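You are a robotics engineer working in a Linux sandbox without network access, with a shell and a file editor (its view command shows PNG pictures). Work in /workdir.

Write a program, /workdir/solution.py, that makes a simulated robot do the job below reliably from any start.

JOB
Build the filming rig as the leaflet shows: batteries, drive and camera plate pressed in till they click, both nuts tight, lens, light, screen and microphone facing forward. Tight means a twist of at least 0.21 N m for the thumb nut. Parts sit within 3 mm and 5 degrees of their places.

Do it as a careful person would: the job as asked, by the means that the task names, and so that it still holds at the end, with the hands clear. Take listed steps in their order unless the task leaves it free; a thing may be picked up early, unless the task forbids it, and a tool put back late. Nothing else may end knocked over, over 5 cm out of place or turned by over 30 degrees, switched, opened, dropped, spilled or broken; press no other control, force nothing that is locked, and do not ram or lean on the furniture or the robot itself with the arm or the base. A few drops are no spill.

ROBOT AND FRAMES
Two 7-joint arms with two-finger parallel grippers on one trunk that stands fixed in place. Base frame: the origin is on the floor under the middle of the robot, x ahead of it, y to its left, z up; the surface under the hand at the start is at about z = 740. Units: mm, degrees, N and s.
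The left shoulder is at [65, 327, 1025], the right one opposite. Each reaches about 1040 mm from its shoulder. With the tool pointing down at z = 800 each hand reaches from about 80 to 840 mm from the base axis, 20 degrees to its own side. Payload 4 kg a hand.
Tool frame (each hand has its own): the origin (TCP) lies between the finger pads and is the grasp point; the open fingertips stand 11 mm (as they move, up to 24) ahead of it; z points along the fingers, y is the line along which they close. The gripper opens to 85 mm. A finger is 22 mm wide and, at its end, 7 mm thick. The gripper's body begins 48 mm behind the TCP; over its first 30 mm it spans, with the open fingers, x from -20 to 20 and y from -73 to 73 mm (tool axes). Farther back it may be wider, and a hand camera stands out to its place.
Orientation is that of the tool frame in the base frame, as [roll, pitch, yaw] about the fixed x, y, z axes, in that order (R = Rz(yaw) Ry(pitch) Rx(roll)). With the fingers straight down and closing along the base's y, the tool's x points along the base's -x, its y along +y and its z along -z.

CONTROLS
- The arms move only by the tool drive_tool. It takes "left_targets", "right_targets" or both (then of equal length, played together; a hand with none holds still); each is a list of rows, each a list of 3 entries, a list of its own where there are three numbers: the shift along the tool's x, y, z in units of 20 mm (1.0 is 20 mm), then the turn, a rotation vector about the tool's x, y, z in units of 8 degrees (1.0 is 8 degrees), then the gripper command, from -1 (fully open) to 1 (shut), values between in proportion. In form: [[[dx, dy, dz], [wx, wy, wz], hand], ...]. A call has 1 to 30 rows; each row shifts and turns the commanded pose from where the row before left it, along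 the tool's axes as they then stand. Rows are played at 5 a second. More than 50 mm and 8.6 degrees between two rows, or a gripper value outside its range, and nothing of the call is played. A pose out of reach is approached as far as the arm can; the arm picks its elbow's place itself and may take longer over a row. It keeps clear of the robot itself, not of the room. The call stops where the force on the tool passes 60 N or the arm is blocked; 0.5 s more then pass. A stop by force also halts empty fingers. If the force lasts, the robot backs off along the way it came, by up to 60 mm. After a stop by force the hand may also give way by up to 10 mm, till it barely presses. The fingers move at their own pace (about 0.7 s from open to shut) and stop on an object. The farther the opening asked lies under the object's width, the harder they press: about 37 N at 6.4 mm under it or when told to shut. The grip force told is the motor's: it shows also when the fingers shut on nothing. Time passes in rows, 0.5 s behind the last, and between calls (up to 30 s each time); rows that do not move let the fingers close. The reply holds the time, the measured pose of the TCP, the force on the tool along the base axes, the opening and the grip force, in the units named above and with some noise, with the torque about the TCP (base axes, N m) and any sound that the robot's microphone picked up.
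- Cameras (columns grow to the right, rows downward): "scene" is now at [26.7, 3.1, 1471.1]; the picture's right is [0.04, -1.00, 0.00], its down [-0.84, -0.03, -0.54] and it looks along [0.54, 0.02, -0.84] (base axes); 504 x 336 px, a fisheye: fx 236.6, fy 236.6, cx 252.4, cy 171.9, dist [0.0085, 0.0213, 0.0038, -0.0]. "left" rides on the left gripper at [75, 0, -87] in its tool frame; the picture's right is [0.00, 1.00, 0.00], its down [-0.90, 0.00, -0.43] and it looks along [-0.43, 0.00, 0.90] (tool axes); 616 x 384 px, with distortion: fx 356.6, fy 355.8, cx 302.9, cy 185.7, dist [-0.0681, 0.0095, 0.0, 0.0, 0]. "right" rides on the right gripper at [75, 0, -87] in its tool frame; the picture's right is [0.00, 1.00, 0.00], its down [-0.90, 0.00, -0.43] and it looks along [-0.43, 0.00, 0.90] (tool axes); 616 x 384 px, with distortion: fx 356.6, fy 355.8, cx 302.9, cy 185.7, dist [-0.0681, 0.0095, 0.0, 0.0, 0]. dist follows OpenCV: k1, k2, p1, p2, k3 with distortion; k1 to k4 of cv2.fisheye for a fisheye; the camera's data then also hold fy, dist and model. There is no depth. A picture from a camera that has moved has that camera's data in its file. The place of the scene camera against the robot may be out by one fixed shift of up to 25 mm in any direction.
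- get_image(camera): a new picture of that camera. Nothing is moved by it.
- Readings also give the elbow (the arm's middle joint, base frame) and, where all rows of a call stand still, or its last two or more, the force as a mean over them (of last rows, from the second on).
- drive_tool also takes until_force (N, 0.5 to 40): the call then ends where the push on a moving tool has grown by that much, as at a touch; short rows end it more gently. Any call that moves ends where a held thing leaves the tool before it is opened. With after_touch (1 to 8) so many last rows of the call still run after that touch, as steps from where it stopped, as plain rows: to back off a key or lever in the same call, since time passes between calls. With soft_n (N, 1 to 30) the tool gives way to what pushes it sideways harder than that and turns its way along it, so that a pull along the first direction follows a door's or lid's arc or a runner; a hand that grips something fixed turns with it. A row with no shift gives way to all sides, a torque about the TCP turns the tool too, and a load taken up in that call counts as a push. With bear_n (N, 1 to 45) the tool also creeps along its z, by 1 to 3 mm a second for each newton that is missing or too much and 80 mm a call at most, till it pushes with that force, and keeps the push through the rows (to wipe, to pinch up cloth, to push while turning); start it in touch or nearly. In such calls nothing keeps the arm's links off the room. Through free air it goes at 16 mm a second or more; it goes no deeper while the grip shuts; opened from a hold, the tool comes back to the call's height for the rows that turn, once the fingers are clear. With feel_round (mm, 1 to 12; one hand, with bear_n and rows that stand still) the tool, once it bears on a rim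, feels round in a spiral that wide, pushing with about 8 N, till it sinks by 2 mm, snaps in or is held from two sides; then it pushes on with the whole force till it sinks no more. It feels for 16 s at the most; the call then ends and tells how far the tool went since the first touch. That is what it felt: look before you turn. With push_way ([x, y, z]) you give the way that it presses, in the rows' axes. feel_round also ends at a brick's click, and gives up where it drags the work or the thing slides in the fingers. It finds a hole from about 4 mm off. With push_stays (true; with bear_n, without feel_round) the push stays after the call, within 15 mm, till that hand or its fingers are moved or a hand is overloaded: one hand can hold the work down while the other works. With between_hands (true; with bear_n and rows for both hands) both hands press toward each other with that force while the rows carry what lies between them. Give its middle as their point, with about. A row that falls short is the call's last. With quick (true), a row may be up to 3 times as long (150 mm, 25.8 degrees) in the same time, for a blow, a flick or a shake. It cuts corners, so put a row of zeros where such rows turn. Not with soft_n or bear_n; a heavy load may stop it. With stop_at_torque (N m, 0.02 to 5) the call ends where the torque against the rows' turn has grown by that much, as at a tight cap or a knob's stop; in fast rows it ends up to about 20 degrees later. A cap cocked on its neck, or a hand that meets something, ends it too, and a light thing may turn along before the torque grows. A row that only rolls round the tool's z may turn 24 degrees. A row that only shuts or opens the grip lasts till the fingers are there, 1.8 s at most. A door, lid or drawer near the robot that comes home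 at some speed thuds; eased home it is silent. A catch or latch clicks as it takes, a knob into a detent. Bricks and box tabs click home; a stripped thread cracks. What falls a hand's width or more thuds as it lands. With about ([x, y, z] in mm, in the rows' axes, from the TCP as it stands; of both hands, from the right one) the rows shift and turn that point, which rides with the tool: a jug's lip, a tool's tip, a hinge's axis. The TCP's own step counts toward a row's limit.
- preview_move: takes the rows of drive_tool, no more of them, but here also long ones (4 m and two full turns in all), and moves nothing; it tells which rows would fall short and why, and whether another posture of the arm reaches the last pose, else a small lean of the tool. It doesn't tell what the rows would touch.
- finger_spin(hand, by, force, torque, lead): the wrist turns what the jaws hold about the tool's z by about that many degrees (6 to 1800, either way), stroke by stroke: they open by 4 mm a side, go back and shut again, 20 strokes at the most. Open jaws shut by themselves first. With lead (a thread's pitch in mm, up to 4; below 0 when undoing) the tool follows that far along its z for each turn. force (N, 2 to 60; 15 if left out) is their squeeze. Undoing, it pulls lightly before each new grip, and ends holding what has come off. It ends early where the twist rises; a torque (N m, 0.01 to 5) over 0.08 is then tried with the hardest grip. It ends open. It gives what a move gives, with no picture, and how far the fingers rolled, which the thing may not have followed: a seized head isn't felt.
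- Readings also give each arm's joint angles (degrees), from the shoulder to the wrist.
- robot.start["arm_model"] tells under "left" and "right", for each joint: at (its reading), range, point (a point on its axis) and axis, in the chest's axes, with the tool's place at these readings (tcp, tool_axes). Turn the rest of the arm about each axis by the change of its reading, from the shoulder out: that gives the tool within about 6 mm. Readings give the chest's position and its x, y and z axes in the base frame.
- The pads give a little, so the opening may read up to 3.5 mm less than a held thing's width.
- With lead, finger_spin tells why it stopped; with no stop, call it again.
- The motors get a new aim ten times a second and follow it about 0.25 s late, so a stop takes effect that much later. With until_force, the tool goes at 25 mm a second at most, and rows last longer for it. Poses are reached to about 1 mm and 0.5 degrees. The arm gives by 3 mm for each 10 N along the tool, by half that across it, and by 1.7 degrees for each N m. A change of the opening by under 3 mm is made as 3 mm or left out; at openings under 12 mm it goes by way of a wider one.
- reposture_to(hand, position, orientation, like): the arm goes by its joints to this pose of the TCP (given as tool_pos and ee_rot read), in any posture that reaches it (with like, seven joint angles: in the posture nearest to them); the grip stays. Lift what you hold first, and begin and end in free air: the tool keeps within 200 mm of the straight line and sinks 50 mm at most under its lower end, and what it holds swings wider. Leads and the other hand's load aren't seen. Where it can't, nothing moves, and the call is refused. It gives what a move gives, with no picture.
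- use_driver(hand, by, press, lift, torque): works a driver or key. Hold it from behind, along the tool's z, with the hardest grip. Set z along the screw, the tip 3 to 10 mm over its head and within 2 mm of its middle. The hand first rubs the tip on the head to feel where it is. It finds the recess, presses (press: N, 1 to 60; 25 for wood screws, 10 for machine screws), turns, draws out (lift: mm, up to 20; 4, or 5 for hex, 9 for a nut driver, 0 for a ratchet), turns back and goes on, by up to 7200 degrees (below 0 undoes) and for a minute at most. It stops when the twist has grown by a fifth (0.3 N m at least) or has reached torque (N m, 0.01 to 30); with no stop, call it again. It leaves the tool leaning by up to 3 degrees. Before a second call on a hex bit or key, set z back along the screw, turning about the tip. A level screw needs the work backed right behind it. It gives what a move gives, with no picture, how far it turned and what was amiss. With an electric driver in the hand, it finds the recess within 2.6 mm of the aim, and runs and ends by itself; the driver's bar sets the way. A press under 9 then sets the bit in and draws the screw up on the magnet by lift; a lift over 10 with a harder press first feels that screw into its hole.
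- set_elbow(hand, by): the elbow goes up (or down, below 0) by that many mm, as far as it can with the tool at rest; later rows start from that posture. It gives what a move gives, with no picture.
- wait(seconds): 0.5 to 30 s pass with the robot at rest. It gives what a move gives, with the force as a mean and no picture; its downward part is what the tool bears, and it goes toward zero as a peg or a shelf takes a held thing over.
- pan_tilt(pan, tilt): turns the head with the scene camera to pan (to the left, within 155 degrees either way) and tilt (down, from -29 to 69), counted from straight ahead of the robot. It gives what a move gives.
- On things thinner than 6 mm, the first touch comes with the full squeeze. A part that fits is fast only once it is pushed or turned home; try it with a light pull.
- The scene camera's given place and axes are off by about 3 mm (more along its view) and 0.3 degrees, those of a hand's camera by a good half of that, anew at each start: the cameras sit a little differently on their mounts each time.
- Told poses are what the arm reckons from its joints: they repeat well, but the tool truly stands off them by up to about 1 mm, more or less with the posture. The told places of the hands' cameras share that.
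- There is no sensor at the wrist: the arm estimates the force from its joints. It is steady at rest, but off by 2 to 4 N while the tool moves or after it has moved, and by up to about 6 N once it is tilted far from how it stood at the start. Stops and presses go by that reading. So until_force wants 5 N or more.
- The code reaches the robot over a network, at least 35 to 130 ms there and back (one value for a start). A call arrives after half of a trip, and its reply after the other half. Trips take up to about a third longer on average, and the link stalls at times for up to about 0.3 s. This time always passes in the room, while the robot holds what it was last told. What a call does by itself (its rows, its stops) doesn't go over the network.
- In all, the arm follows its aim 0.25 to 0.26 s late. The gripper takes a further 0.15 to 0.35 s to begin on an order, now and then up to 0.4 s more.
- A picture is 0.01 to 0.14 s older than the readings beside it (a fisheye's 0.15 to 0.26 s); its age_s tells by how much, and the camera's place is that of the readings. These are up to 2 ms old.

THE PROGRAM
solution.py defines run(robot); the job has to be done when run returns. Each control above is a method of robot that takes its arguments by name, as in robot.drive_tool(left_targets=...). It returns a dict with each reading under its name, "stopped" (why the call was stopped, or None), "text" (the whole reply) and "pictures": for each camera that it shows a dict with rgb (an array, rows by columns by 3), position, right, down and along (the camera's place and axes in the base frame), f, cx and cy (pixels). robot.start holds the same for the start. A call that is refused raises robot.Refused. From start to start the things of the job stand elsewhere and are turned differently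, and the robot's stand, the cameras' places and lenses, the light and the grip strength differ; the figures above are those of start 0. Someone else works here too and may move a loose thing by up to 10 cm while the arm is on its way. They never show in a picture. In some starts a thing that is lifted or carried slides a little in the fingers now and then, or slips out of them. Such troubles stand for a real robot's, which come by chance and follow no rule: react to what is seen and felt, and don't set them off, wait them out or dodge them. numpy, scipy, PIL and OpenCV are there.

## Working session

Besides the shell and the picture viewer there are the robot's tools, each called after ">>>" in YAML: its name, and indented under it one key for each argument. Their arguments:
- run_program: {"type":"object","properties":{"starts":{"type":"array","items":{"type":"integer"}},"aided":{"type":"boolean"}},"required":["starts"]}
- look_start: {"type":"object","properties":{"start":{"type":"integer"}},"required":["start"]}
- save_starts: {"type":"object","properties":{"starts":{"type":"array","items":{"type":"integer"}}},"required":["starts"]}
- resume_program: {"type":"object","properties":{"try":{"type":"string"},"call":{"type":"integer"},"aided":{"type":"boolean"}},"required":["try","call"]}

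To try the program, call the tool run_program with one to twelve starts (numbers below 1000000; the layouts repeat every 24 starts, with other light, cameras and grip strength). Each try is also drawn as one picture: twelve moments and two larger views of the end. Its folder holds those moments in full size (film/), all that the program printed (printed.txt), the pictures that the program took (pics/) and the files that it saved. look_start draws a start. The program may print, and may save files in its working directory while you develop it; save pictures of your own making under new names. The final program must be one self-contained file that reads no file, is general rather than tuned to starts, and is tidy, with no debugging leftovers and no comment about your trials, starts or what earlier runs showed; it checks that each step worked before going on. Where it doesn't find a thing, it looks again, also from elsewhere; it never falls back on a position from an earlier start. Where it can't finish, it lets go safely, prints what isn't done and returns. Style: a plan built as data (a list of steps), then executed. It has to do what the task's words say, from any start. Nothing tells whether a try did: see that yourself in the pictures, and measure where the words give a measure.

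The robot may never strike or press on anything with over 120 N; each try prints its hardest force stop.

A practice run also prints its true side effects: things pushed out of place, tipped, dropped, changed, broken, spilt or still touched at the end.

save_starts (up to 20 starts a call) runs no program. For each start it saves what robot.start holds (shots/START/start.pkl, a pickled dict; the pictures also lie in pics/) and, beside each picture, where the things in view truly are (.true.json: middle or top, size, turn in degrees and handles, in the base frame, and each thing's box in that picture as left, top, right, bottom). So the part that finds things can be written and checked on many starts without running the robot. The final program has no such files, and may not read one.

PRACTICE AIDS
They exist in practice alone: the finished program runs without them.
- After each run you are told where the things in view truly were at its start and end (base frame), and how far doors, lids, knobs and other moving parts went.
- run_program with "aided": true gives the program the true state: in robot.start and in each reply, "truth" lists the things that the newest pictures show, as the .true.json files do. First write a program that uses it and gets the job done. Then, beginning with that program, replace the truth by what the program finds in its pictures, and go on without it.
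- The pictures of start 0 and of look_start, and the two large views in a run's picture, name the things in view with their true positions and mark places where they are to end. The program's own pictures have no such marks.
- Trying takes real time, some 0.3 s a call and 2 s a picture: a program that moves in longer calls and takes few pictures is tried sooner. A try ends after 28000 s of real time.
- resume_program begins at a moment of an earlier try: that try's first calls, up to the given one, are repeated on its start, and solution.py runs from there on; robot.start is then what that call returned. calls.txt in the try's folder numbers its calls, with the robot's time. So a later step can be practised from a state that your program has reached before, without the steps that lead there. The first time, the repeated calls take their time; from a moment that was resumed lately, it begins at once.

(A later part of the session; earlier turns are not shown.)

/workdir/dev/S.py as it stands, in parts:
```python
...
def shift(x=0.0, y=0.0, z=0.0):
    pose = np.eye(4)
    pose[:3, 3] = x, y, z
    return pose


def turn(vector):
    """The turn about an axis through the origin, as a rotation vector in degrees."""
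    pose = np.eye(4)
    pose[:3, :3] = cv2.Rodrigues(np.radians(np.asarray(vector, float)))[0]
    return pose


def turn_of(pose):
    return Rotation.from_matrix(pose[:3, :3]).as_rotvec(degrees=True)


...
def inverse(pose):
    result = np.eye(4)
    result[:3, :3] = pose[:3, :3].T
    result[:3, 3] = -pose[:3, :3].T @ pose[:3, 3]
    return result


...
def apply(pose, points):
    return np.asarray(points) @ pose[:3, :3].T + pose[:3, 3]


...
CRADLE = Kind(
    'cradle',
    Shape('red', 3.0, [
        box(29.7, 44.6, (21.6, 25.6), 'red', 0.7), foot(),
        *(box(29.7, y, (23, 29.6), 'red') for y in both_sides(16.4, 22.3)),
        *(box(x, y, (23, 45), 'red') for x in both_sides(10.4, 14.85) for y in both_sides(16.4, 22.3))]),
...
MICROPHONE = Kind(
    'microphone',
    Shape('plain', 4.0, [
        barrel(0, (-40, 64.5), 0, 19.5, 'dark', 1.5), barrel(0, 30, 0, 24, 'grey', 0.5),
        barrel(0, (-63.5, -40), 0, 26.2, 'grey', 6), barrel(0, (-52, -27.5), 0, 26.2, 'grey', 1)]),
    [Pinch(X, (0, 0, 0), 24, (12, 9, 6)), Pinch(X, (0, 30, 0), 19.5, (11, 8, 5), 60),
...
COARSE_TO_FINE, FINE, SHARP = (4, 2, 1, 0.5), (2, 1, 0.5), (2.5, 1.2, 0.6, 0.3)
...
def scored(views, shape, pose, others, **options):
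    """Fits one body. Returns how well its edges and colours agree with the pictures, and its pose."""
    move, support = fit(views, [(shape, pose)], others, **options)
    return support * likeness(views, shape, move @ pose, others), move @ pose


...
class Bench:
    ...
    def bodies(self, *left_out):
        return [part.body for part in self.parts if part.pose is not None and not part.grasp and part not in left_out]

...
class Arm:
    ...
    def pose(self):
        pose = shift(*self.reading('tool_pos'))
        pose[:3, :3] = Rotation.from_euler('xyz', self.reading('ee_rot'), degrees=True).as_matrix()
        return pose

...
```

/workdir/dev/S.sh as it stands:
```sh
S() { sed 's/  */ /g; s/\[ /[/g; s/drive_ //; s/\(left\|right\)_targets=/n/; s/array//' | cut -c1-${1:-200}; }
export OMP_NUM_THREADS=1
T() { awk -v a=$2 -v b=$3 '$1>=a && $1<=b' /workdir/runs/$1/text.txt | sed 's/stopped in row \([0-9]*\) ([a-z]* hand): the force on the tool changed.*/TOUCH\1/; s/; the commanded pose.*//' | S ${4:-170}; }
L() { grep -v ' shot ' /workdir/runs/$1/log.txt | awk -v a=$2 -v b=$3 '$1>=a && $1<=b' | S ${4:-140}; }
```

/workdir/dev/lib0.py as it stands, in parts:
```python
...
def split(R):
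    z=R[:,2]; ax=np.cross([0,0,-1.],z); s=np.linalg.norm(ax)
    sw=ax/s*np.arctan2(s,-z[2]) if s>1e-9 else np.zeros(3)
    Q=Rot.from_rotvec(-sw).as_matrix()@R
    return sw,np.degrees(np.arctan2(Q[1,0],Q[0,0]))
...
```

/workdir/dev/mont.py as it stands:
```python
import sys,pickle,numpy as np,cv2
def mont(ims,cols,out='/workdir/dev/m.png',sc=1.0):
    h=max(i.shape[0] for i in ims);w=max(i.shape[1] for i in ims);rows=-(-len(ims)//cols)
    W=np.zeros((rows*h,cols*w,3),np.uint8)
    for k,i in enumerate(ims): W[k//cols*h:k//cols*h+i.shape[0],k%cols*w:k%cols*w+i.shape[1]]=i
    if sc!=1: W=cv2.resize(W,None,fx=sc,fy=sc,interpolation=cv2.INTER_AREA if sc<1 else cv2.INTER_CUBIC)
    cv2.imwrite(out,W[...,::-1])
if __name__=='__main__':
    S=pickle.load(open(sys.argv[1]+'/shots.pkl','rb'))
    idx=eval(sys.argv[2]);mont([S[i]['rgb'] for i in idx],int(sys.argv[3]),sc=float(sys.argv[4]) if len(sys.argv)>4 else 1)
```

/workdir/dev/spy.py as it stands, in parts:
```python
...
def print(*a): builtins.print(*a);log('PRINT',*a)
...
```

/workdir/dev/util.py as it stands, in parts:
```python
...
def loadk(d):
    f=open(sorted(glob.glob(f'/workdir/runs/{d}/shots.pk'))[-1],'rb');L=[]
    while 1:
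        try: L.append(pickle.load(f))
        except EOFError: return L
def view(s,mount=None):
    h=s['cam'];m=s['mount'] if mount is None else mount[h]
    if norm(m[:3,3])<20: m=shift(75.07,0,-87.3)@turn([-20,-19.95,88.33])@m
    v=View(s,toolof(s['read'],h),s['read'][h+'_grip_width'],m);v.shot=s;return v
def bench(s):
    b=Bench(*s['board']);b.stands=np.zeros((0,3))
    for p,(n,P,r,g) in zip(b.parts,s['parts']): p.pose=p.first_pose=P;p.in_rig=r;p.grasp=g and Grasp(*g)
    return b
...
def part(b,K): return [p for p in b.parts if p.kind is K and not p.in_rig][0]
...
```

>>> run_program:
  starts: [79,82,90,92,93,94,95,73,75,85,72,78]
  aided: true

```text
start 79: the program ran to its end; ended at 1835 s after 850 calls; force stops 0; side effects: none; picture: runs/016_start79/film.png
truly, at the start (base frame, mm): rig base middle [435.0, 10.0, 814.0], turned -90.0 degrees; wooden grip middle [553.0, 316.0, 798.0], turned 140.0 degrees; wooden grip middle [583.0, -163.0, 798.0], turned -120.0 degrees; video camera middle [398.0, 433.0, 784.0], turned -33.0 degrees; top bar middle [454.0, -427.0, 760.0], turned 13.0 degrees; video light middle [684.0, -308.0, 753.0], turned -109.0 degrees; warm filter middle [535.0, 400.0, 779.0], turned 0.0 degrees; sound receiver middle [465.0, 303.0, 776.0], turned -59.0 degrees; microphone cradle middle [380.0, -195.0, 770.0], turned 93.0 degrees; microphone middle [411.0, -245.0, 761.0], turned -93.0 degrees; rig battery middle [555.0, 158.0, 761.0], turned -172.0 degrees; thumb nut middle [328.0, 180.0, 755.0], turned 87.0 degrees; rig battery middle [597.0, -34.0, 761.0], turned 172.0 degrees; thumb nut middle [407.0, -320.0, 755.0], turned -170.0 degrees; video drive middle [585.0, -80.0, 778.0], turned 0.0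 degrees; camera plate middle [307.0, 117.0, 758.0], turned 164.0 degrees
truly, at the end (base frame, mm): rig base middle [435.0, 10.0, 814.0], turned -90.0 degrees; wooden grip middle [415.0, 120.0, 814.0], turned 139.0 degrees; wooden grip middle [414.0, -100.0, 814.0], turned 133.0 degrees; video camera middle [397.0, 10.0, 814.0], turned -90.0 degrees; top bar middle [415.0, 10.0, 874.0], turned 89.0 degrees; video light middle [414.0, 70.0, 908.0], turned -91.0 degrees; warm filter middle [407.0, 70.0, 929.0], turned -91.0 degrees; sound receiver middle [415.0, 10.0, 900.0], turned -91.0 degrees; microphone cradle middle [414.0, -50.0, 894.0], turned -91.0 degrees; microphone middle [414.0, -50.0, 912.0], turned -91.0 degrees; rig battery middle [481.0, 105.0, 777.0], turned -90.0 degrees; thumb nut middle [415.0, 120.0, 879.0], turned 143.0 degrees; rig battery middle [481.0, 25.0, 777.0], turned 90.0 degrees; thumb nut middle [414.0, -100.0, 879.0], turned -109.0 degrees; video drive middle [484.0, -75.0, 794.0], turned -90.0 degrees
lay the microphone in its cradle: the microphone is not seen in its place

start 82: the program ran to its end; ended at 1479 s after 685 calls; force stops 0; side effects: none; picture: runs/016_start82/film.png
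truly, at the start (base frame, mm): rig base middle [384.0, -52.0, 814.0], turned -89.0 degrees; wooden grip middle [571.0, 34.0, 798.0], turned -155.0 degrees; wooden grip middle [663.0, -241.0, 757.0], turned 87.0 degrees; video camera middle [296.0, 354.0, 784.0], turned 136.0 degrees; top bar middle [411.0, -478.0, 762.0], turned -31.0 degrees; video light middle [494.0, -249.0, 784.0], turned -113.0 degrees; warm filter middle [479.0, 340.0, 779.0], turned 1.0 degrees; sound receiver middle [483.0, -27.0, 776.0], turned -78.0 degrees; microphone cradle middle [356.0, -302.0, 770.0], turned 102.0 degrees; microphone middle [398.0, -351.0, 766.0], turned -89.0 degrees; rig battery middle [572.0, 157.0, 761.0], turned 13.0 degrees; thumb nut middle [370.0, 252.0, 755.0], turned 90.0 degrees; rig battery middle [559.0, -88.0, 761.0], turned -161.0 degrees; thumb nut middle [404.0, -248.0, 755.0], turned -19.0 degrees; video drive middle [535.0, -140.0, 778.0], turned 1.0 degrees; camera plate middle [286.0, 209.0, 758.0], turned -4.0 degrees
truly, at the end (base frame, mm): rig base middle [384.0, -51.0, 814.0], turned -90.0 degrees; wooden grip middle [363.0, 58.0, 814.0], turned -15.0 degrees; wooden grip middle [364.0, -161.0, 814.0], turned -166.0 degrees; video camera middle [346.0, -51.0, 814.0], turned -90.0 degrees; top bar middle [364.0, -51.0, 874.0], turned 90.0 degrees; video light middle [362.0, 9.0, 908.0], turned -90.0 degrees; warm filter middle [355.0, 9.0, 929.0], turned -90.0 degrees; sound receiver middle [364.0, -51.0, 900.0], turned -90.0 degrees; microphone cradle middle [364.0, -110.0, 894.0], turned -90.0 degrees; microphone middle [366.0, -110.0, 912.0], turned -90.0 degrees; rig battery middle [429.0, 44.0, 777.0], turned 91.0 degrees; thumb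 nut middle [363.0, 59.0, 879.0], turned 161.0 degrees; rig battery middle [430.0, -36.0, 777.0], turned 90.0 degrees; thumb nut middle [364.0, -161.0, 879.0], turned 102.0 degrees; video drive middle [434.0, -136.0, 794.0], turned -90.0 degrees

start 90: the program ran to its end; ended at 1462 s after 674 calls; force stops 0; side effects: none; picture: runs/016_start90/film.png
truly, at the start (base frame, mm): rig base middle [481.0, 67.0, 814.0], turned -89.0 degrees; wooden grip middle [675.0, 387.0, 798.0], turned -98.0 degrees; wooden grip middle [602.0, -215.0, 798.0], turned 2.0 degrees; video camera middle [410.0, 458.0, 784.0], turned 91.0 degrees; top bar middle [466.0, -358.0, 763.0], turned 2.0 degrees; video light middle [627.0, -112.0, 784.0], turned 90.0 degrees; warm filter middle [571.0, 460.0, 779.0], turned 1.0 degrees; sound receiver middle [595.0, 366.0, 776.0], turned -96.0 degrees; microphone cradle middle [403.0, -164.0, 770.0], turned 3.0 degrees; microphone middle [499.0, -232.0, 766.0], turned -89.0 degrees; rig battery middle [674.0, 303.0, 761.0], turned -112.0 degrees; thumb nut middle [419.0, 237.0, 755.0], turned 27.0 degrees; rig battery middle [685.0, -71.0, 761.0], turned -93.0 degrees; thumb nut middle [344.0, 196.0, 754.0], turned 63.0 degrees; video drive middle [633.0, -19.0, 778.0], turned 1.0 degrees; camera plate middle [457.0, 319.0, 758.0], turned -112.0 degrees
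truly, at the end (base frame, mm): rig base middle [481.0, 67.0, 814.0], turned -89.0 degrees; wooden grip middle [458.0, 177.0, 814.0], turned 135.0 degrees; wooden grip middle [463.0, -43.0, 814.0], turned -73.0 degrees; video camera middle [443.0, 66.0, 814.0], turned -89.0 degrees; top bar middle [461.0, 68.0, 874.0], turned -88.0 degrees; video light middle [459.0, 128.0, 908.0], turned -88.0 degrees; warm filter middle [451.0, 128.0, 929.0], turned -88.0 degrees; sound receiver middle [462.0, 67.0, 900.0], turned -88.0 degrees; microphone cradle middle [463.0, 8.0, 894.0], turned 92.0 degrees; microphone middle [465.0, 9.0, 912.0], turned -88.0 degrees; rig battery middle [525.0, 164.0, 777.0], turned -88.0 degrees; thumb nut middle [458.0, 177.0, 879.0], turned 13.0 degrees; rig battery middle [527.0, 84.0, 777.0], turned 91.0 degrees; thumb nut middle [464.0, -43.0, 879.0], turned 120.0 degrees; video drive middle [533.0, -16.0, 794.0], turned 91.0 degrees

start 92: the program ran to its end; ended at 1443 s after 654 calls; force stops 0; side effects: none; picture: runs/016_start92/film.png
truly, at the start (base frame, mm): rig base middle [380.0, -28.0, 814.0], turned -91.0 degrees; wooden grip middle [585.0, 0.0, 798.0], turned -139.0 degrees; wooden grip middle [552.0, -373.0, 798.0], turned 96.0 degrees; video camera middle [358.0, 323.0, 784.0], turned -97.0 degrees; top bar middle [448.0, -475.0, 759.0], turned -12.0 degrees; video light middle [573.0, -264.0, 784.0], turned -120.0 degrees; warm filter middle [484.0, 360.0, 779.0], turned -1.0 degrees; sound receiver middle [537.0, 226.0, 776.0], turned -113.0 degrees; microphone cradle middle [389.0, -211.0, 770.0], turned -81.0 degrees; microphone middle [288.0, -340.0, 761.0], turned -78.0 degrees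; rig battery middle [461.0, 272.0, 761.0], turned 53.0 degrees; thumb nut middle [267.0, 276.0, 755.0], turned -140.0 degrees; rig battery middle [531.0, 76.0, 761.0], turned 165.0 degrees; thumb nut middle [258.0, -16.0, 755.0], turned 48.0 degrees; video drive middle [529.0, -120.0, 778.0], turned -1.0 degrees; camera plate middle [384.0, 220.0, 758.0], turned 33.0 degrees
truly, at the end (base frame, mm): rig base middle [380.0, -29.0, 814.0], turned -91.0 degrees; wooden grip middle [362.0, 81.0, 814.0], turned -5.0 degrees; wooden grip middle [359.0, -138.0, 814.0], turned -104.0 degrees; video camera middle [343.0, -27.0, 814.0], turned -91.0 degrees; top bar middle [361.0, -28.0, 874.0], turned 89.0 degrees; video light middle [361.0, 32.0, 908.0], turned -91.0 degrees; warm filter middle [354.0, 33.0, 929.0], turned -91.0 degrees; sound receiver middle [361.0, -28.0, 900.0], turned -91.0 degrees; microphone cradle middle [359.0, -88.0, 895.0], turned -91.0 degrees; microphone middle [359.0, -89.0, 912.0], turned -91.0 degrees; rig battery middle [428.0, 66.0, 777.0], turned -91.0 degrees; thumb nut middle [362.0, 82.0, 879.0], turned -53.0 degrees; rig battery middle [426.0, -14.0, 777.0], turned 89.0 degrees; thumb nut middle [358.0, -138.0, 879.0], turned 0.0 degrees; video drive middle [429.0, -114.0, 794.0], turned -91.0 degrees

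start 93: the program ran to its end; ended at 1349 s after 646 calls; force stops 0; side effects: none; picture: runs/016_start93/film.png
truly, at the start (base frame, mm): rig base middle [413.0, -124.0, 814.0], turned 59.0 degrees; wooden grip middle [619.0, -14.0, 798.0], turned -43.0 degrees; wooden grip middle [639.0, -316.0, 798.0], turned -61.0 degrees; video camera middle [332.0, 293.0, 784.0], turned -107.0 degrees; top bar middle [419.0, -515.0, 766.0], turned -167.0 degrees; video light middle [589.0, -379.0, 784.0], turned -87.0 degrees; warm filter middle [531.0, 275.0, 779.0], turned 1.0 degrees; sound receiver middle [516.0, 134.0, 776.0], turned -44.0 degrees; microphone cradle middle [459.0, -333.0, 770.0], turned -40.0 degrees; microphone middle [452.0, -417.0, 766.0], turned -89.0 degrees; rig battery middle [608.0, 95.0, 761.0], turned -25.0 degrees; thumb nut middle [358.0, 119.0, 755.0], turned 104.0 degrees; rig battery middle [591.0, -103.0, 761.0], turned 74.0 degrees; thumb nut middle [343.0, -393.0, 755.0], turned 38.0 degrees; video drive middle [588.0, -205.0, 778.0], turned 1.0 degrees; camera plate middle [438.0, 104.0, 758.0], turned 9.0 degrees
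truly, at the end (base frame, mm): rig base middle [414.0, -124.0, 814.0], turned 59.0 degrees; wooden grip middle [488.0, -40.0, 814.0], turned 120.0 degrees; wooden grip middle [373.0, -228.0, 814.0], turned 14.0 degrees; video camera middle [447.0, -144.0, 814.0], turned 58.0 degrees; top bar middle [431.0, -134.0, 874.0], turned -121.0 degrees; video light middle [401.0, -185.0, 908.0], turned 59.0 degrees; warm filter middle [407.0, -189.0, 929.0], turned 59.0 degrees; sound receiver middle [431.0, -133.0, 900.0], turned 59.0 degrees; microphone cradle middle [462.0, -83.0, 894.0], turned 59.0 degrees; microphone middle [462.0, -82.0, 912.0], turned 59.0 degrees; rig battery middle [367.0, -112.0, 777.0], turned -121.0 degrees; thumb nut middle [488.0, -40.0, 879.0], turned 143.0 degrees; rig battery middle [325.0, -181.0, 777.0], turned -122.0 degrees; thumb nut middle [374.0, -228.0, 879.0], turned 146.0 degrees; video drive middle [415.0, -25.0, 794.0], turned 59.0 degrees

start 94: the program ran to its end; ended at 1513 s after 683 calls; force stops 0; side effects: none; picture: runs/016_start94/film.png
truly, at the start (base frame, mm): rig base middle [485.0, 10.0, 814.0], turned -90.0 degrees; wooden grip middle [666.0, 355.0, 798.0], turned 127.0 degrees; wooden grip middle [579.0, -290.0, 798.0], turned -20.0 degrees; video camera middle [424.0, 435.0, 784.0], turned 138.0 degrees; top bar middle [525.0, -375.0, 766.0], turned 0.0 degrees; video light middle [667.0, -240.0, 784.0], turned 173.0 degrees; warm filter middle [585.0, 400.0, 779.0], turned 0.0 degrees; sound receiver middle [588.0, 290.0, 776.0], turned -179.0 degrees; microphone cradle middle [550.0, -451.0, 757.0], turned 174.0 degrees; microphone middle [484.0, -226.0, 761.0], turned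 138.0 degrees; rig battery middle [635.0, 167.0, 761.0], turned -27.0 degrees; thumb nut middle [346.0, -21.0, 752.0], turned 5.0 degrees; rig battery middle [605.0, 48.0, 761.0], turned 44.0 degrees; thumb nut middle [389.0, -167.0, 755.0], turned 30.0 degrees; video drive middle [635.0, -80.0, 778.0], turned 0.0 degrees; camera plate middle [460.0, 307.0, 758.0], turned 58.0 degrees
truly, at the end (base frame, mm): rig base middle [485.0, 10.0, 814.0], turned -90.0 degrees; wooden grip middle [466.0, 121.0, 814.0], turned -24.0 degrees; wooden grip middle [464.0, -99.0, 814.0], turned 29.0 degrees; video camera middle [448.0, 11.0, 814.0], turned -90.0 degrees; top bar middle [465.0, 11.0, 874.0], turned 90.0 degrees; video light middle [465.0, 71.0, 908.0], turned -91.0 degrees; warm filter middle [457.0, 72.0, 929.0], turned -91.0 degrees; sound receiver middle [465.0, 11.0, 900.0], turned -90.0 degrees; microphone cradle middle [464.0, -49.0, 895.0], turned 90.0 degrees; microphone middle [462.0, -49.0, 912.0], turned -90.0 degrees; rig battery middle [531.0, 105.0, 777.0], turned 90.0 degrees; thumb nut middle [465.0, -100.0, 879.0], turned 120.0 degrees; rig battery middle [531.0, 25.0, 777.0], turned 90.0 degrees; thumb nut middle [465.0, 120.0, 879.0], turned 140.0 degrees; video drive middle [535.0, -75.0, 794.0], turned -90.0 degrees

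start 95: the program ran to its end; ended at 1553 s after 731 calls; force stops 0; side effects: none; picture: runs/016_start95/film.png
truly, at the start (base frame, mm): rig base middle [591.0, 44.0, 814.0], turned -91.0 degrees; wooden grip middle [796.0, 95.0, 798.0], turned 98.0 degrees; wooden grip middle [761.0, -151.0, 798.0], turned 133.0 degrees; video camera middle [505.0, 424.0, 784.0], turned 46.0 degrees; top bar middle [634.0, -389.0, 761.0], turned 150.0 degrees; video light middle [772.0, -246.0, 784.0], turned 107.0 degrees; warm filter middle [695.0, 432.0, 779.0], turned -1.0 degrees; sound receiver middle [740.0, 391.0, 776.0], turned -31.0 degrees; microphone cradle middle [633.0, -132.0, 770.0], turned -99.0 degrees; microphone middle [599.0, -257.0, 766.0], turned -91.0 degrees; rig battery middle [772.0, 38.0, 761.0], turned -179.0 degrees; thumb nut middle [454.0, 300.0, 752.0], turned 111.0 degrees; rig battery middle [651.0, 379.0, 761.0], turned -81.0 degrees; thumb nut middle [475.0, 136.0, 755.0], turned 95.0 degrees; video drive middle [740.0, -48.0, 778.0], turned -1.0 degrees; camera plate middle [467.0, 198.0, 758.0], turned 10.0 degrees
truly, at the end (base frame, mm): rig base middle [591.0, 44.0, 814.0], turned -91.0 degrees; wooden grip middle [570.0, -66.0, 814.0], turned 48.0 degrees; wooden grip middle [573.0, 154.0, 814.0], turned 136.0 degrees; video camera middle [554.0, 44.0, 814.0], turned -91.0 degrees; top bar middle [571.0, 44.0, 874.0], turned -91.0 degrees; video light middle [571.0, 104.0, 908.0], turned -91.0 degrees; warm filter middle [564.0, 104.0, 929.0], turned -91.0 degrees; sound receiver middle [571.0, 45.0, 900.0], turned -91.0 degrees; microphone middle [573.0, -15.0, 912.0], turned -91.0 degrees;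 rig battery middle [638.0, 58.0, 777.0], turned 89.0 degrees; thumb nut middle [570.0, -66.0, 879.0], turned -138.0 degrees; thumb nut middle [573.0, 154.0, 879.0], turned -43.0 degrees
stand the light in its shoe: stopped in row 6 (right hand): the held thing left the tool; the commanded pose is now the measured one

start 73: the program ran to its end; ended at 1484 s after 716 calls; force stops 0; side effects: none; picture: runs/016_start73/film.png
truly, at the start (base frame, mm): rig base middle [493.0, -96.0, 814.0], turned -90.0 degrees; wooden grip middle [681.0, 39.0, 798.0], turned -113.0 degrees; wooden grip middle [656.0, -326.0, 798.0], turned 31.0 degrees; video camera middle [466.0, 370.0, 781.0], turned -146.0 degrees; top bar middle [353.0, -356.0, 756.0], turned -91.0 degrees; video light middle [602.0, -352.0, 784.0], turned 82.0 degrees; warm filter middle [593.0, 294.0, 779.0], turned 0.0 degrees; sound receiver middle [695.0, -76.0, 776.0], turned 160.0 degrees; microphone cradle middle [462.0, -341.0, 770.0], turned -54.0 degrees; microphone middle [542.0, -450.0, 761.0], turned -84.0 degrees; rig battery middle [593.0, 218.0, 761.0], turned 175.0 degrees; thumb nut middle [365.0, 96.0, 755.0], turned -16.0 degrees; rig battery middle [651.0, 140.0, 761.0], turned 94.0 degrees; thumb nut middle [453.0, -526.0, 755.0], turned 6.0 degrees; video drive middle [642.0, -186.0, 778.0], turned 0.0 degrees; camera plate middle [367.0, -4.0, 758.0], turned 116.0 degrees
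truly, at the end (base frame, mm): rig base middle [493.0, -96.0, 814.0], turned -90.0 degrees; wooden grip middle [473.0, 14.0, 814.0], turned 82.0 degrees; wooden grip middle [472.0, -206.0, 814.0], turned -119.0 degrees; video camera middle [456.0, -95.0, 815.0], turned -90.0 degrees; top bar middle [474.0, -95.0, 874.0], turned -90.0 degrees; video light middle [473.0, -35.0, 908.0], turned -90.0 degrees; warm filter middle [465.0, -35.0, 929.0], turned -90.0 degrees; sound receiver middle [474.0, -95.0, 900.0], turned -90.0 degrees; microphone cradle middle [474.0, -155.0, 894.0], turned 90.0 degrees; microphone middle [474.0, -155.0, 912.0], turned -90.0 degrees; rig battery middle [539.0, -1.0, 777.0], turned -90.0 degrees; thumb nut middle [473.0, 14.0, 879.0], turned 58.0 degrees; thumb nut middle [472.0, -206.0, 879.0], turned -161.0 degrees
lay the microphone in its cradle: the microphone is not seen in its place

start 75: the program ran to its end; ended at 1386 s after 671 calls; force stops 0; side effects: none; picture: runs/016_start75/film.png
truly, at the start (base frame, mm): rig base middle [585.0, -140.0, 814.0], turned -90.0 degrees; wooden grip middle [699.0, 176.0, 798.0], turned -144.0 degrees; wooden grip middle [736.0, -404.0, 798.0], turned -147.0 degrees; video camera middle [575.0, 174.0, 784.0], turned 171.0 degrees; top bar middle [625.0, -525.0, 766.0], turned 0.0 degrees; video light middle [790.0, -420.0, 784.0], turned -86.0 degrees; warm filter middle [685.0, 250.0, 779.0], turned 0.0 degrees; sound receiver middle [722.0, -1.0, 776.0], turned 45.0 degrees; microphone cradle middle [481.0, -449.0, 770.0], turned 142.0 degrees; microphone middle [595.0, -440.0, 766.0], turned -90.0 degrees; rig battery middle [781.0, -148.0, 761.0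], turned -151.0 degrees; thumb nut middle [518.0, 279.0, 755.0], turned -150.0 degrees; rig battery middle [778.0, -276.0, 761.0], turned -161.0 degrees; thumb nut middle [466.0, -359.0, 755.0], turned 41.0 degrees; video drive middle [735.0, -230.0, 778.0], turned 0.0 degrees; camera plate middle [473.0, 63.0, 758.0], turned 98.0 degrees
truly, at the end (base frame, mm): rig base middle [585.0, -140.0, 814.0], turned -90.0 degrees; wooden grip middle [566.0, -30.0, 814.0], turned 111.0 degrees; wooden grip middle [565.0, -250.0, 814.0], turned 90.0 degrees; video camera middle [547.0, -140.0, 814.0], turned -90.0 degrees; top bar middle [566.0, -140.0, 874.0], turned 90.0 degrees; video light middle [565.0, -79.0, 908.0], turned -90.0 degrees; warm filter middle [557.0, -79.0, 929.0], turned 90.0 degrees; sound receiver middle [566.0, -140.0, 900.0], turned -90.0 degrees; microphone cradle middle [565.0, -199.0, 894.0], turned 90.0 degrees; microphone middle [565.0, -199.0, 912.0], turned -90.0 degrees; rig battery middle [631.0, -45.0, 777.0], turned -90.0 degrees; thumb nut middle [565.0, -30.0, 879.0], turned -104.0 degrees; rig battery middle [631.0, -125.0, 777.0], turned -90.0 degrees; thumb nut middle [565.0, -250.0, 879.0], turned 115.0 degrees; video drive middle [635.0, -225.0, 794.0], turned -90.0 degrees

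start 85: the program ran to its end; ended at 1500 s after 713 calls; force stops 0; side effects: none; picture: runs/016_start85/film.png
truly, at the start (base frame, mm): rig base middle [487.0, 18.0, 814.0], turned -90.0 degrees; wooden grip middle [621.0, 211.0, 798.0], turned 143.0 degrees; wooden grip middle [494.0, -500.0, 790.0], turned -149.0 degrees; video camera middle [392.0, 339.0, 784.0], turned -9.0 degrees; top bar middle [525.0, -368.0, 766.0], turned 0.0 degrees; video light middle [632.0, -208.0, 784.0], turned 28.0 degrees; warm filter middle [589.0, 407.0, 779.0], turned 0.0 degrees; sound receiver middle [683.0, 176.0, 776.0], turned 105.0 degrees; microphone cradle middle [358.0, 61.0, 770.0], turned -131.0 degrees; microphone middle [365.0, -228.0, 761.0], turned 22.0 degrees; rig battery middle [650.0, 308.0, 761.0], turned 77.0 degrees; thumb nut middle [497.0, 315.0, 755.0], turned 25.0 degrees; rig battery middle [600.0, 25.0, 761.0], turned -96.0 degrees; thumb nut middle [614.0, -141.0, 755.0], turned 172.0 degrees; video drive middle [637.0, -73.0, 778.0], turned 0.0 degrees; camera plate middle [367.0, 238.0, 758.0], turned -118.0 degrees
truly, at the end (base frame, mm): rig base middle [487.0, 18.0, 814.0], turned -90.0 degrees; wooden grip middle [468.0, 128.0, 814.0], turned -112.0 degrees; wooden grip middle [467.0, -93.0, 814.0], turned -105.0 degrees; video camera middle [450.0, 17.0, 814.0], turned -90.0 degrees; top bar middle [468.0, 18.0, 874.0], turned 90.0 degrees; video light middle [467.0, 78.0, 908.0], turned -90.0 degrees; warm filter middle [460.0, 78.0, 929.0], turned -90.0 degrees; sound receiver middle [468.0, 18.0, 900.0], turned -90.0 degrees; microphone cradle middle [468.0, -42.0, 894.0], turned 90.0 degrees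; microphone middle [469.0, -42.0, 912.0], turned -91.0 degrees; rig battery middle [534.0, 112.0, 777.0], turned -90.0 degrees; thumb nut middle [468.0, 128.0, 879.0], turned 68.0 degrees; rig battery middle [533.0, 32.0, 777.0], turned -90.0 degrees; thumb nut middle [467.0, -92.0, 879.0], turned -160.0 degrees; video drive middle [537.0, -68.0, 794.0], turned 89.0 degrees
lay the microphone in its cradle: the microphone is not seen in its place

start 72: the program ran to its end; ended at 1488 s after 718 calls; force stops 0; side effects: none; picture: runs/016_start72/film.png
truly, at the start (base frame, mm): rig base middle [438.0, 33.0, 814.0], turned -89.0 degrees; wooden grip middle [526.0, 336.0, 798.0], turned -68.0 degrees; wooden grip middle [558.0, -233.0, 798.0], turned 106.0 degrees; video camera middle [377.0, 397.0, 784.0], turned -45.0 degrees; top bar middle [459.0, -384.0, 764.0], turned 173.0 degrees; video light middle [575.0, -163.0, 784.0], turned -173.0 degrees; warm filter middle [531.0, 425.0, 779.0], turned 1.0 degrees; sound receiver middle [583.0, 228.0, 776.0], turned 151.0 degrees; microphone cradle middle [317.0, -97.0, 770.0], turned -83.0 degrees; microphone middle [454.0, -267.0, 766.0], turned -89.0 degrees; rig battery middle [634.0, 165.0, 761.0], turned 39.0 degrees; thumb nut middle [337.0, 267.0, 755.0], turned -31.0 degrees; rig battery middle [622.0, 73.0, 761.0], turned -152.0 degrees; thumb nut middle [475.0, -308.0, 755.0], turned -86.0 degrees; video drive middle [590.0, -54.0, 778.0], turned 1.0 degrees; camera plate middle [317.0, 185.0, 758.0], turned -161.0 degrees
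truly, at the end (base frame, mm): rig base middle [438.0, 33.0, 814.0], turned -89.0 degrees; wooden grip middle [416.0, 143.0, 814.0], turned -11.0 degrees; wooden grip middle [420.0, -77.0, 814.0], turned 32.0 degrees; video camera middle [400.0, 31.0, 814.0], turned -88.0 degrees; top bar middle [419.0, 33.0, 874.0], turned -89.0 degrees; video light middle [417.0, 93.0, 908.0], turned -89.0 degrees; warm filter middle [410.0, 93.0, 929.0], turned -89.0 degrees; sound receiver middle [419.0, 34.0, 900.0], turned -89.0 degrees; microphone cradle middle [420.0, -26.0, 894.0], turned -89.0 degrees; microphone middle [420.0, -26.0, 912.0], turned -89.0 degrees; rig battery middle [484.0, 49.0, 777.0], turned 91.0 degrees; thumb nut middle [416.0, 143.0, 879.0], turned 43.0 degrees; rig battery middle [483.0, 129.0, 777.0], turned -89.0 degrees; thumb nut middle [420.0, -77.0, 879.0], turned -60.0 degrees; video drive middle [490.0, -51.0, 794.0], turned 91.0 degrees
lay the microphone in its cradle: the microphone is not seen in its place

start 78: the program ran to its end; ended at 2132 s after 1312 calls; force stops 0; side effects: none; picture: runs/016_start78/film.png
truly, at the start (base frame, mm): rig base middle [435.0, -40.0, 814.0], turned -90.0 degrees; wooden grip middle [630.0, 249.0, 798.0], turned -45.0 degrees; wooden grip middle [573.0, -235.0, 798.0], turned -160.0 degrees; video camera middle [353.0, 373.0, 784.0], turned 162.0 degrees; top bar middle [478.0, -459.0, 764.0], turned 0.0 degrees; video light middle [601.0, -287.0, 784.0], turned -178.0 degrees; warm filter middle [535.0, 350.0, 779.0], turned 0.0 degrees; sound receiver middle [491.0, 265.0, 776.0], turned -5.0 degrees; microphone cradle middle [468.0, -224.0, 770.0], turned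 30.0 degrees; microphone middle [446.0, -340.0, 766.0], turned -90.0 degrees; rig battery middle [591.0, 140.0, 761.0], turned 67.0 degrees; thumb nut middle [300.0, 165.0, 753.0], turned 60.0 degrees; rig battery middle [599.0, -43.0, 761.0], turned 75.0 degrees; thumb nut middle [299.0, -231.0, 753.0], turned -180.0 degrees; video drive middle [585.0, -130.0, 778.0], turned 0.0 degrees; camera plate middle [456.0, 142.0, 758.0], turned 65.0 degrees
truly, at the end (base frame, mm): rig base middle [436.0, -40.0, 814.0], turned -90.0 degrees; wooden grip middle [416.0, 70.0, 814.0], turned 44.0 degrees; wooden grip middle [415.0, -150.0, 814.0], turned -160.0 degrees; video camera middle [398.0, -39.0, 814.0], turned -90.0 degrees; top bar middle [416.0, -39.0, 882.0], turned 90.0 degrees; video light middle [601.0, -287.0, 784.0], turned -178.0 degrees; warm filter middle [535.0, 350.0, 779.0], turned 0.0 degrees; sound receiver middle [491.0, 265.0, 776.0], turned -5.0 degrees; microphone cradle middle [468.0, -224.0, 770.0], turned 30.0 degrees; microphone middle [446.0, -340.0, 766.0], turned -90.0 degrees; rig battery middle [482.0, 55.0, 777.0], turned 90.0 degrees; thumb nut middle [300.0, 165.0, 753.0], turned 59.0 degrees; rig battery middle [482.0, -25.0, 777.0], turned 90.0 degrees; thumb nut middle [299.0, -231.0, 752.0], turned -180.0 degrees; video drive middle [486.0, -125.0, 794.0], turned 90.0 degrees
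press in the camera plate: stopped in row 5 (left hand): the held thing left the tool; the commanded pose is now the measured one
lay the top bar on: the top bar stands proud
lay the top bar on: the top bar stands proud
lay the top bar on: the top bar stands proud
lay the top bar on: the top bar stands proud
lay the top bar on: the top bar stands proud
lay the top bar on: the top bar stands proud
lay the top bar on: the top bar stands proud
lay the top bar on: the top bar stands proud
lay the top bar on: the top bar stands proud
lay the top bar on: the top bar stands proud
lay the top bar on: the top bar stands proud
lay the top bar on: the top bar stands proud
lay the top bar on: the top bar stands proud
lay the top bar on: the top bar stands proud
lay the top bar on: the top bar stands proud
lay the top bar on: the top bar stands proud
Not done: lay the top bar on; tighten the left thumb nut; tighten the right thumb nut; stand the light in its shoe; stand the receiver in its shoe; stand the cradle in its shoe; slide the filter into the light; lay the microphone in its cradle
```

```bash
cd /workdir/dev; . ./S.sh; grep -i 'bar\|press_top\|lower' ../runs/016_start78/log.txt | grep -v shot | S 150 | sed -n 9,30p; for s in 79 73 85 72; do grep 'inspect micro' ../runs/016_start$s/log.txt | S | head -2; done
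```

```text
388 699s STEP lay the top bar on
388 699s plan top bar 6 53.0 right (22, 40, 0, 20, 12, 38) 0.7s
399 714s judge top bar 0.56 [478.4 -459.3 764.5] 20 err [0.4 -0.3 0.5] yaw -0.1 tilt 19.7/19
409 730s held top bar 0.7 0.7 [-0.1 0. 0.1] [-0.1 -0.1 0. ] err [-0. 0. 1.2] yaw -0.3 tilt 0.1/1
412 734s held top bar 0.77 0.78 [-0. -0. 0.] [-0.1 -0. -0. ] err [-0.7 -0.6 0.7] yaw -0.2 tilt 0.1/1
417 741s lower True 0.0 [0.3 0.7 8.4]
426 749s fit let_rest>inspect top bar 0.46 [0.4 1.6 3.7] [0.9 -1.2 0.1] err [0.4 -0.8 -3.6] yaw 0.1 tilt 1.5/3
426 749s fit let_rest>inspect top bar 0.76 [0. 0.2 -0.2] [-1.9 0.1 -0. ] err [-0. -0.3 0.9] yaw 0.2 tilt 1.8/3
433 761s press_top 19.9 False
441 768s fit let_rest>inspect top bar 0.51 [-0.9 -0. 4.8] [-1.3 1.1 -0.1] err [-0.7 -0.1 -2.5] yaw -0.1 tilt 1.7/0
441 768s fit let_rest>inspect top bar 0.51 [-0.7 0.2 4.7] [-1.3 1.1 -0.1] err [-0.7 -0.1 -2.5] yaw -0.1 tilt 1.7/0
441 768s PRINT lay the top bar on: the top bar stands proud
491 846s press_top 20.4 False
499 853s fit let_rest>inspect top bar 0.5 [-1. -0. 4.6] [-1.3 1.4 -0.2] err [-0.6 -0.1 -2.9] yaw -0.1 tilt 1.9/0
499 853s fit let_rest>inspect top bar 0.51 [-1.4 -0.3 4.9] [-1.2 1.3 -0. ] err [-0.6 -0.1 -2.6] yaw -0.1 tilt 1.8/0
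499 853s PRINT lay the top bar on: the top bar stands proud
549 937s press_top 19.8 False
557 944s fit let_rest>inspect top bar 0.51 [-0.9 0.1 5. ] [-1.4 1.2 -0.2] err [-0.6 0.1 -2.3] yaw -0.1 tilt 1.9/0
557 944s fit let_rest>inspect top bar 0.54 [-1.2 0.1 5.5] [-1.2 1.1 -0.1] err [-0.6 -0. -1.8] yaw -0.1 tilt 1.6/0
557 944s PRINT lay the top bar on: the top bar stands proud
607 1032s press_top 20.0 False
615 1039s fit let_rest>inspect top bar 0.53 [-0.9 0.1 4.9] [-1. 1.2 -0.2] err [-0.4 0.1 -2.4] yaw -0.1 tilt 1.5/0
772 1709s fit let_rest>inspect microphone 0.49 [0.1 -4.2 0.4] [2. -0. -0.7] err [0.9 -0.7 1.7] yaw 0.5 tilt 2.0/5
772 1709s fit let_rest>inspect microphone 0.35 [0.7 -2.5 0.3] [-0.6 -0. -0.3] err [8.6 -0.9 5.6] yaw 0.5 tilt 0.7/5
636 1374s fit let_rest>inspect microphone 0.46 [0.2 -4.3 1.4] [1.2 -0. -0.7] err [-0.1 -0.6 1.9] yaw -0.0 tilt 1.2/7
636 1374s fit let_rest>inspect microphone 0.3 [0.7 -1.4 0.2] [0.3 -0. -0.4] err [8.5 -0.7 5.7] yaw 0.0 tilt 1.4/7
635 1389s fit let_rest>inspect microphone 0.54 [0.1 -2.8 -0. ] [2.7 0. 0.7] err [1. 0.4 0.8] yaw -0.0 tilt 2.6/5
635 1389s fit let_rest>inspect microphone 0.54 [-0.2 -3.1 0.2] [2.7 0. 0.5] err [1. 0.4 0.7] yaw -0.0 tilt 2.6/5
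638 1369s fit let_rest>inspect microphone 0.33 [-0.3 0.9 0.5] [0. -0. -0.7] err [6.9 1.1 -4. ] yaw -0.6 tilt 0.0/6
638 1369s fit let_rest>inspect microphone 0.43 [0.3 -4.1 -1.9] [-2. 0. -0.2] err [1.2 0.5 3.9] yaw -0.0 tilt 2.3/6
```

```bash
cd /workdir/dev; . ./S.sh; T 016_start78 411 434 150; cat > t3.py <<'E'
from util import *
for run,a,z,N in (('78',409,442,['top bar']),('79',755,775,['microphone','microphone cradle']),('73',620,637,['microphone','microphone cradle']),('85',620,636,['microphone','microphone cradle']),('72',622,639,['microphone','microphone cradle'])):
    for s in loadk('016_start'+run):
        if a<=s['n']<=z: print(run,s['n'],[(t['centre'],t['yaw'],t['tilt']) for t in s['truth'] if t['name'] in N],[apply(p[1],CRADLE.shape.middle).round(1) for p in s['parts'] if p[0]=='cradle' and len(N)>1])
E
python3 t3.py | S; for s in 79 73 85 72 82 90 92 94 ; do grep 'held micro\|lower' ../runs/016_start$s/log.txt | grep -A1 -m2 'held micro' | tail -2 | S | paste - -; done
```

```text
411 733.5 insert>check_approach>look>look r n1 [415.4 -39.5 934.8] [-179.6 -0.3 89.8] F [0.4 0. 0.4] w 22.1 [36 26 -3 93 0 60 50] 1
413 735.4 insert>settle r n1 [414.3 -40.2 922.3] [-179.5 -0.3 89.8] F [0.6 1.3 -0.4] w 22.1 [36 27 -3 94 1 58 49] 2
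414 736.2 insert>settle r n1 [415.6 -40. 923.3] [-179.5 -0.3 90.3] F [0. 2.2 -1.1] w 22.1 [36 27 -3 94 1 58 50] 1
415 737.1 insert>settle r n1 [415.5 -38.8 922.6] [-179.5 -0.3 90.3] F [0. 1.9 -2. ] w 22.1 [36 27 -3 94 1 58 50] 1
416 739.2 insert>lower r n10 until_force=7.0 [415.4 -39.2 906.4] [-179.5 -0.3 90.3] F [0.1 0.6 2.4] w 21.6 [37 28 -1 95 0 55 51] TOUCH8
417 740.6 insert>lower>bear_down r n4 bear_n=18 [415.5 -39.1 906.3] [-179.6 -0.3 90.3] F [-2.7 -2.3 17.1] w 21.6 [37 28 -1 95 0 55 50] 3
418 742.7 let_rest>let_go>set_opening r n2 [415.6 -39.2 906.3] [-179.5 -0.3 90.3] F [1.2 -0.1 4.5] w 30.4 [37 28 -1 95 0 55 50] 3
419 743.9 let_rest>inspect r n3 [414.9 -39.9 959.5] [-179.6 -0.4 90.3] F [1.3 1.7 -0.3] w 30.4 [37 24 -2 91 0 64 50] 1
420 744.8 let_rest>inspect r n1 [416.2 -38.8 965.7] [-179.6 -0.3 90.3] F [0.4 1.3 0.1] w 30.4 [37 24 -2 90 0 65 50] 0
421 746.2 let_rest>inspect>set_opening r n2 [416.2 -38.9 965.5] [-179.5 -0.3 90.3] F [0.3 1.1 0. ] w 45.5 [37 24 -2 90 0 65 50] 1
422 747.0 let_rest>inspect>look>look r n1 [416.2 -38.9 965.5] [-179.5 -0.3 90.3] F [0.3 1.2 0. ] w 45.5 [37 24 -2 90 0 65 50] 0
424 748.6 let_rest>inspect>look_over>fly_over r n4 [345.9 -39.3 965.3] [-179.7 -0.3 90.3] F [1.2 1.9 2. ] w 45.5 [41 18 -4 100 1 61 44] 1
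425 749.4 let_rest>inspect>look_over>look>look r n1 [345.8 -39.3 965.4] [-179.5 -0.3 90.3] F [1.3 1.7 1.1] w 45.5 [41 18 -4 100 0 61 44] 0
427 752.5 let_rest>press_top>touch_top>reach_over>fly_over>swing_to r repost [415.2 -39.4 957.2] [179.9 -0.1 45.1] F [1. 1. 1.] w 45.5 [38 24 -1 91 0 
428 754.1 let_rest>press_top>touch_top>reach_over>set_opening r n2 [414.8 -39.5 958.4] [179.8 -0.1 45.1] F [-0.2 0.4 0.8] w 0.0 [38 24 -1 91 0 63 5] 1
429 755.4 let_rest>press_top>touch_top>reach_over>come_down r n3 [414.4 -39.5 916.6] [-179.7 0.2 45.1] F [1.1 3.4 3.7] w 0.0 [38 27 -1 95 0 57 5] 1
430 756.6 let_rest>press_top>touch_top r n8 until_force=7.0 [414. -39.9 916.7] [-179.8 0.2 45.1] F [1.6 2.3 4.1] w 0.0 [38 27 -1 95 0 57 5] TOUCH3
431 758.0 let_rest>press_top>bear_down r n4 bear_n=6.0 [414.3 -39.6 916.6] [-179.8 0.2 45.1] F [1.1 2.3 5.6] w 0.0 [38 27 -1 95 0 57 5] 3
432 759.4 let_rest>press_top>bear_down r n4 bear_n=12.0 [414.4 -39.6 916.5] [-179.7 0.3 45.1] F [-0.5 1.4 11. ] w 0.0 [38 27 -1 95 0 57 5] 4
433 760.9 let_rest>press_top>bear_down r n4 bear_n=12.0 [414.2 -39.6 916.4] [-179.8 0.2 45.1] F [-0.3 0.7 12.9] w 0.0 [38 27 -1 95 0 57 5] 4
434 762.2 let_rest>inspect r n3 [414.4 -40. 971.8] [-179.8 0.1 45.1] F [0.5 0.9 0.4] w 0.0 [37 24 -1 89 0 66 5] 2
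78 409 [([415.0, -40.0, 966.0], 90.0, 1)] []
78 412 [([416.0, -39.0, 911.0], 90.0, 1)] []
78 423 [([416.0, -39.0, 882.0], 90.0, 3)] []
78 426 [([416.0, -39.0, 882.0], 90.0, 3)] []
78 438 [([416.0, -39.0, 882.0], 90.0, 0)] []
78 441 [([416.0, -39.0, 882.0], 90.0, 0)] []
79 755 [([414.0, -49.0, 894.0], -91.0, 0), ([415.0, -50.0, 1022.0], -90.0, 1)] [([413.9, -50. , 895.7])]
79 758 [([414.0, -49.0, 894.0], -91.0, 0), ([417.0, -49.0, 948.0], -90.0, 1)] [([414.8, -49.1, 895.7])]
79 769 [([413.0, -49.0, 895.0], -91.0, 5), ([411.0, -49.0, 912.0], -92.0, 5)] [([414.7, -49.5, 895.7])]
79 772 [([413.0, -49.0, 895.0], -91.0, 5), ([411.0, -49.0, 912.0], -92.0, 5)] [([414.7, -49.5, 895.7])]
73 622 [([473.0, -155.0, 894.0], 89.0, 0), ([475.0, -155.0, 947.0], -90.0, 1)] [([473.2, -155.3, 895. ])]
73 633 [([471.0, -155.0, 895.0], 90.0, 7), ([470.0, -155.0, 912.0], -91.0, 7)] [([473.4, -155.4, 894.9])]
73 636 [([471.0, -155.0, 895.0], 90.0, 7), ([470.0, -155.0, 912.0], -91.0, 7)] [([473.4, -155.4, 894.9])]
85 622 [([468.0, -42.0, 894.0], 89.0, 0), ([468.0, -41.0, 1022.0], -90.0, 1)] [([466.9, -41.5, 895.3])]
85 625 [([468.0, -42.0, 894.0], 89.0, 0), ([469.0, -42.0, 947.0], -90.0, 1)] [([467.9, -42. , 895.3])]
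85 632 [([466.0, -42.0, 895.0], 90.0, 5), ([465.0, -42.0, 912.0], -90.0, 5)] [([467.9, -41.9, 895.3])]
85 635 [([466.0, -42.0, 895.0], 90.0, 5), ([465.0, -42.0, 912.0], -90.0, 5)] [([467.9, -41.9, 895.3])]
72 622 [([420.0, -26.0, 894.0], -89.0, 0), ([418.0, -27.0, 1017.0], -89.0, 1)] [([419.5, -26.4, 894.8])]
72 625 [([420.0, -26.0, 894.0], -89.0, 0), ([418.0, -27.0, 944.0], -89.0, 1)] [([419.9, -26.5, 894.8])]
72 635 [([418.0, -27.0, 895.0], -89.0, 6), ([415.0, -27.0, 917.0], -89.0, 6)] [([419.8, -26.7, 895. ])]
72 638 [([418.0, -27.0, 895.0], -89.0, 6), ([415.0, -27.0, 917.0], -89.0, 6)] [([419.8, -26.7, 895. ])]
758 1692s held microphone 0.67 0.68 [-0. -0.1 0. ] [0. 0. -0.2] err [-0.8 -0.2 0.5] yaw -0.6 tilt 0.0/1	763 1699s lower True 0.0 [5.9 0.3 4.1]
622 1360s held microphone 0.65 0.66 [-0. -0. 0.] [0. 0. -0.1] err [-1. -0.3 0.9] yaw -0.0 tilt 0.1/1	627 1366s lower True 0.0 [5.2 0.3 5.1]
625 1377s held microphone 0.64 0.64 [0. 0. 0.] [-0. 0.1 -0. ] err [-0.3 0.1 0.9] yaw -0.6 tilt 0.1/1	627 1382s lower True 0.0 [0.1 0.1 -0.4]
625 1356s held microphone 0.68 0.68 [0. -0. -0.] [0. 0. -0.1] err [3. 0.2 3.6] yaw -0.1 tilt 0.2/1	629 1361s lower True 0.0 [-0.5 0.6 10.4]
670 1462s held microphone 0.64 0.65 [-0. -0. 0.] [0. -0. -0.1] err [-1.4 0.1 1.1] yaw 0.1 tilt 0.1/0	672 1466s lower True 0.0 [-0. 0.1 0.7]
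656 1441s held microphone 0.63 0.64 [-0. -0. 0.] [0. -0.1 -0.1] err [-0.4 0.9 2.6] yaw -0.2 tilt 0.0/0	660 1448s lower True 0.0 [0.3 0.5 0.4]
637 1423s held microphone 0.66 0.66 [-0. -0. 0.] [0. 0. -0.1] err [-0.5 -0.5 1.1] yaw 0.0 tilt 0.2/1	641 1429s lower True 0.0 [0.3 -0.6 -0.8]
662 1490s held microphone 0.56 0.56 [0. -0.1 -0.1] [0. 0.1 -0. ] err [-0.9 0.8 1.2] yaw 0.1 tilt 0.1/0	665 1493s held microphone 0.59 0.6 [0. 0. 0.] [0. 0. -0.] err [-0.5 0.7 1. ] yaw 0.1 tilt 0.0/0
```

```bash
cd /workdir/dev; . ./S.sh; cat > t3.py <<'E'
from util import *
import S as M
for d in sorted(glob.glob('/workdir/runs/016*')):
    A=[s for s in loadk(d.split('/')[-1]) if 'microphone' in s['tag'] and 'inspect' in s['where']]
    for i in range(0,len(A),2):
        S=A[i:i+2];b=bench(S[-1]);V=[view(s) for s in S];p=part(b,MICROPHONE);c=[q for q in b.parts if q.kind is CRADLE][0]
        T={t['name']:t for s in S for t in s['truth']};seat=c.pose@shift(0,0,40);o=[]
        for fr in ((3,3,3,6,1,3),):
          for g in (0,6,-6):
            G=c.pose@turn(g*X)@shift(0,0,40)
            sc,P=scored(V,p.kind.shape,G,b.bodies(p),freedom=fr,tolerances=FINE);D=inverse(seat)@P;o.append(f'{sc:.2f} y{D[1,3]:+.1f} z{D[2,3]:+.1f} p{turn_of(D)[0]:+.1f}')
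        print(d[-2:],T.get('microphone cradle',{}).get('tilt'),T['microphone']['tilt'],apply(inverse(seat),T['microphone']['centre']).round(1),' | '.join(o))
E
python3 t3.py | S
```

```text
72 6 6 [0.2 -4.8 4.5] 0.32 y+0.1 z+1.9 p-0.6 | 0.34 y-5.4 z+0.5 p+4.9 | 0.34 y+7.2 z+3.2 p-5.3
72 0 1 [-0.4 0.2 -1.1] 0.59 y-0.1 z+0.3 p-0.2 | 0.52 y-0.3 z+0.8 p+2.4 | 0.47 y-0.4 z-1.1 p-3.4
73 7 7 [-0.3 -3.4 -0.4] 0.46 y-4.0 z+1.8 p+1.0 | 0.53 y-3.7 z+1.2 p+5.8 | 0.25 y+4.7 z+3.4 p-5.6
73 0 19 [-0.4 0.8 -0.5] 0.55 y+0.6 z+0.6 p-0.6 | 0.49 y+0.5 z+1.0 p+3.4 | 0.46 y+0.8 z+0.9 p-3.8
75 0 0 [-0.8 -0.8 -0.8] 0.55 y-0.7 z+0.5 p-0.3 | 0.48 y-0.8 z+0.7 p+3.6 | 0.40 y+2.2 z+0.3 p-4.5
79 5 5 [-0.5 -3.7 -1.2] 0.49 y-3.4 z+0.4 p+1.9 | 0.55 y-3.1 z+1.0 p+5.3 | 0.29 y+5.4 z+1.4 p-4.9
79 0 0 [-0.1 -0.7 -1.5] 0.56 y-0.6 z+0.1 p-0.3 | 0.47 y-0.7 z+0.2 p+4.0 | 0.43 y-0.6 z-1.4 p-3.7
82 0 0 [-0.7 3.1 -0.8] 0.52 y+1.7 z+0.5 p-0.3 | 0.37 y-0.3 z+0.1 p+3.4 | 0.43 y+1.7 z+0.5 p-4.2
85 5 5 [0.1 -2.9 -0.8] 0.53 y-2.4 z-0.1 p+2.6 | 0.54 y-2.9 z+0.5 p+5.0 | 0.33 y+3.9 z+0.4 p-4.1
85 0 0 [0.2 1. -1.2] 0.57 y+0.8 z+0.1 p-0.3 | 0.53 y+0.5 z+0.1 p+3.1 | 0.49 y+0.8 z+0.4 p-3.8
90 0 0 [-0.4 1.7 -1.3] 0.52 y+1.9 z+0.9 p-0.1 | 0.43 y+1.8 z+1.1 p+2.7 | 0.42 y+2.1 z+0.8 p-4.0
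92 4 4 [0. -1. -1.5] 0.46 y-1.2 z+0.2 p+2.3 | 0.47 y-1.5 z+1.2 p+4.9 | 0.27 y+2.3 z-2.2 p-4.8
93 0 0 [0.7 -0.2 -1.3] 0.50 y+0.1 z+0.4 p+0.4 | 0.53 y-0.1 z+0.3 p+0.7 | 0.52 y+0.8 z+0.4 p-0.5
94 6 6 [0.7 -3.2 -0.7] 0.43 y-3.5 z+2.1 p+1.0 | 0.46 y-3.4 z+1.1 p+5.3 | 0.28 y+3.2 z-1.0 p-5.3
95 0 0 [-0.4 1.9 -1.6] 0.60 y+1.4 z+0.5 p-0.1 | 0.53 y+1.3 z+0.5 p+3.3 | 0.48 y+1.6 z+0.5 p-4.0
```

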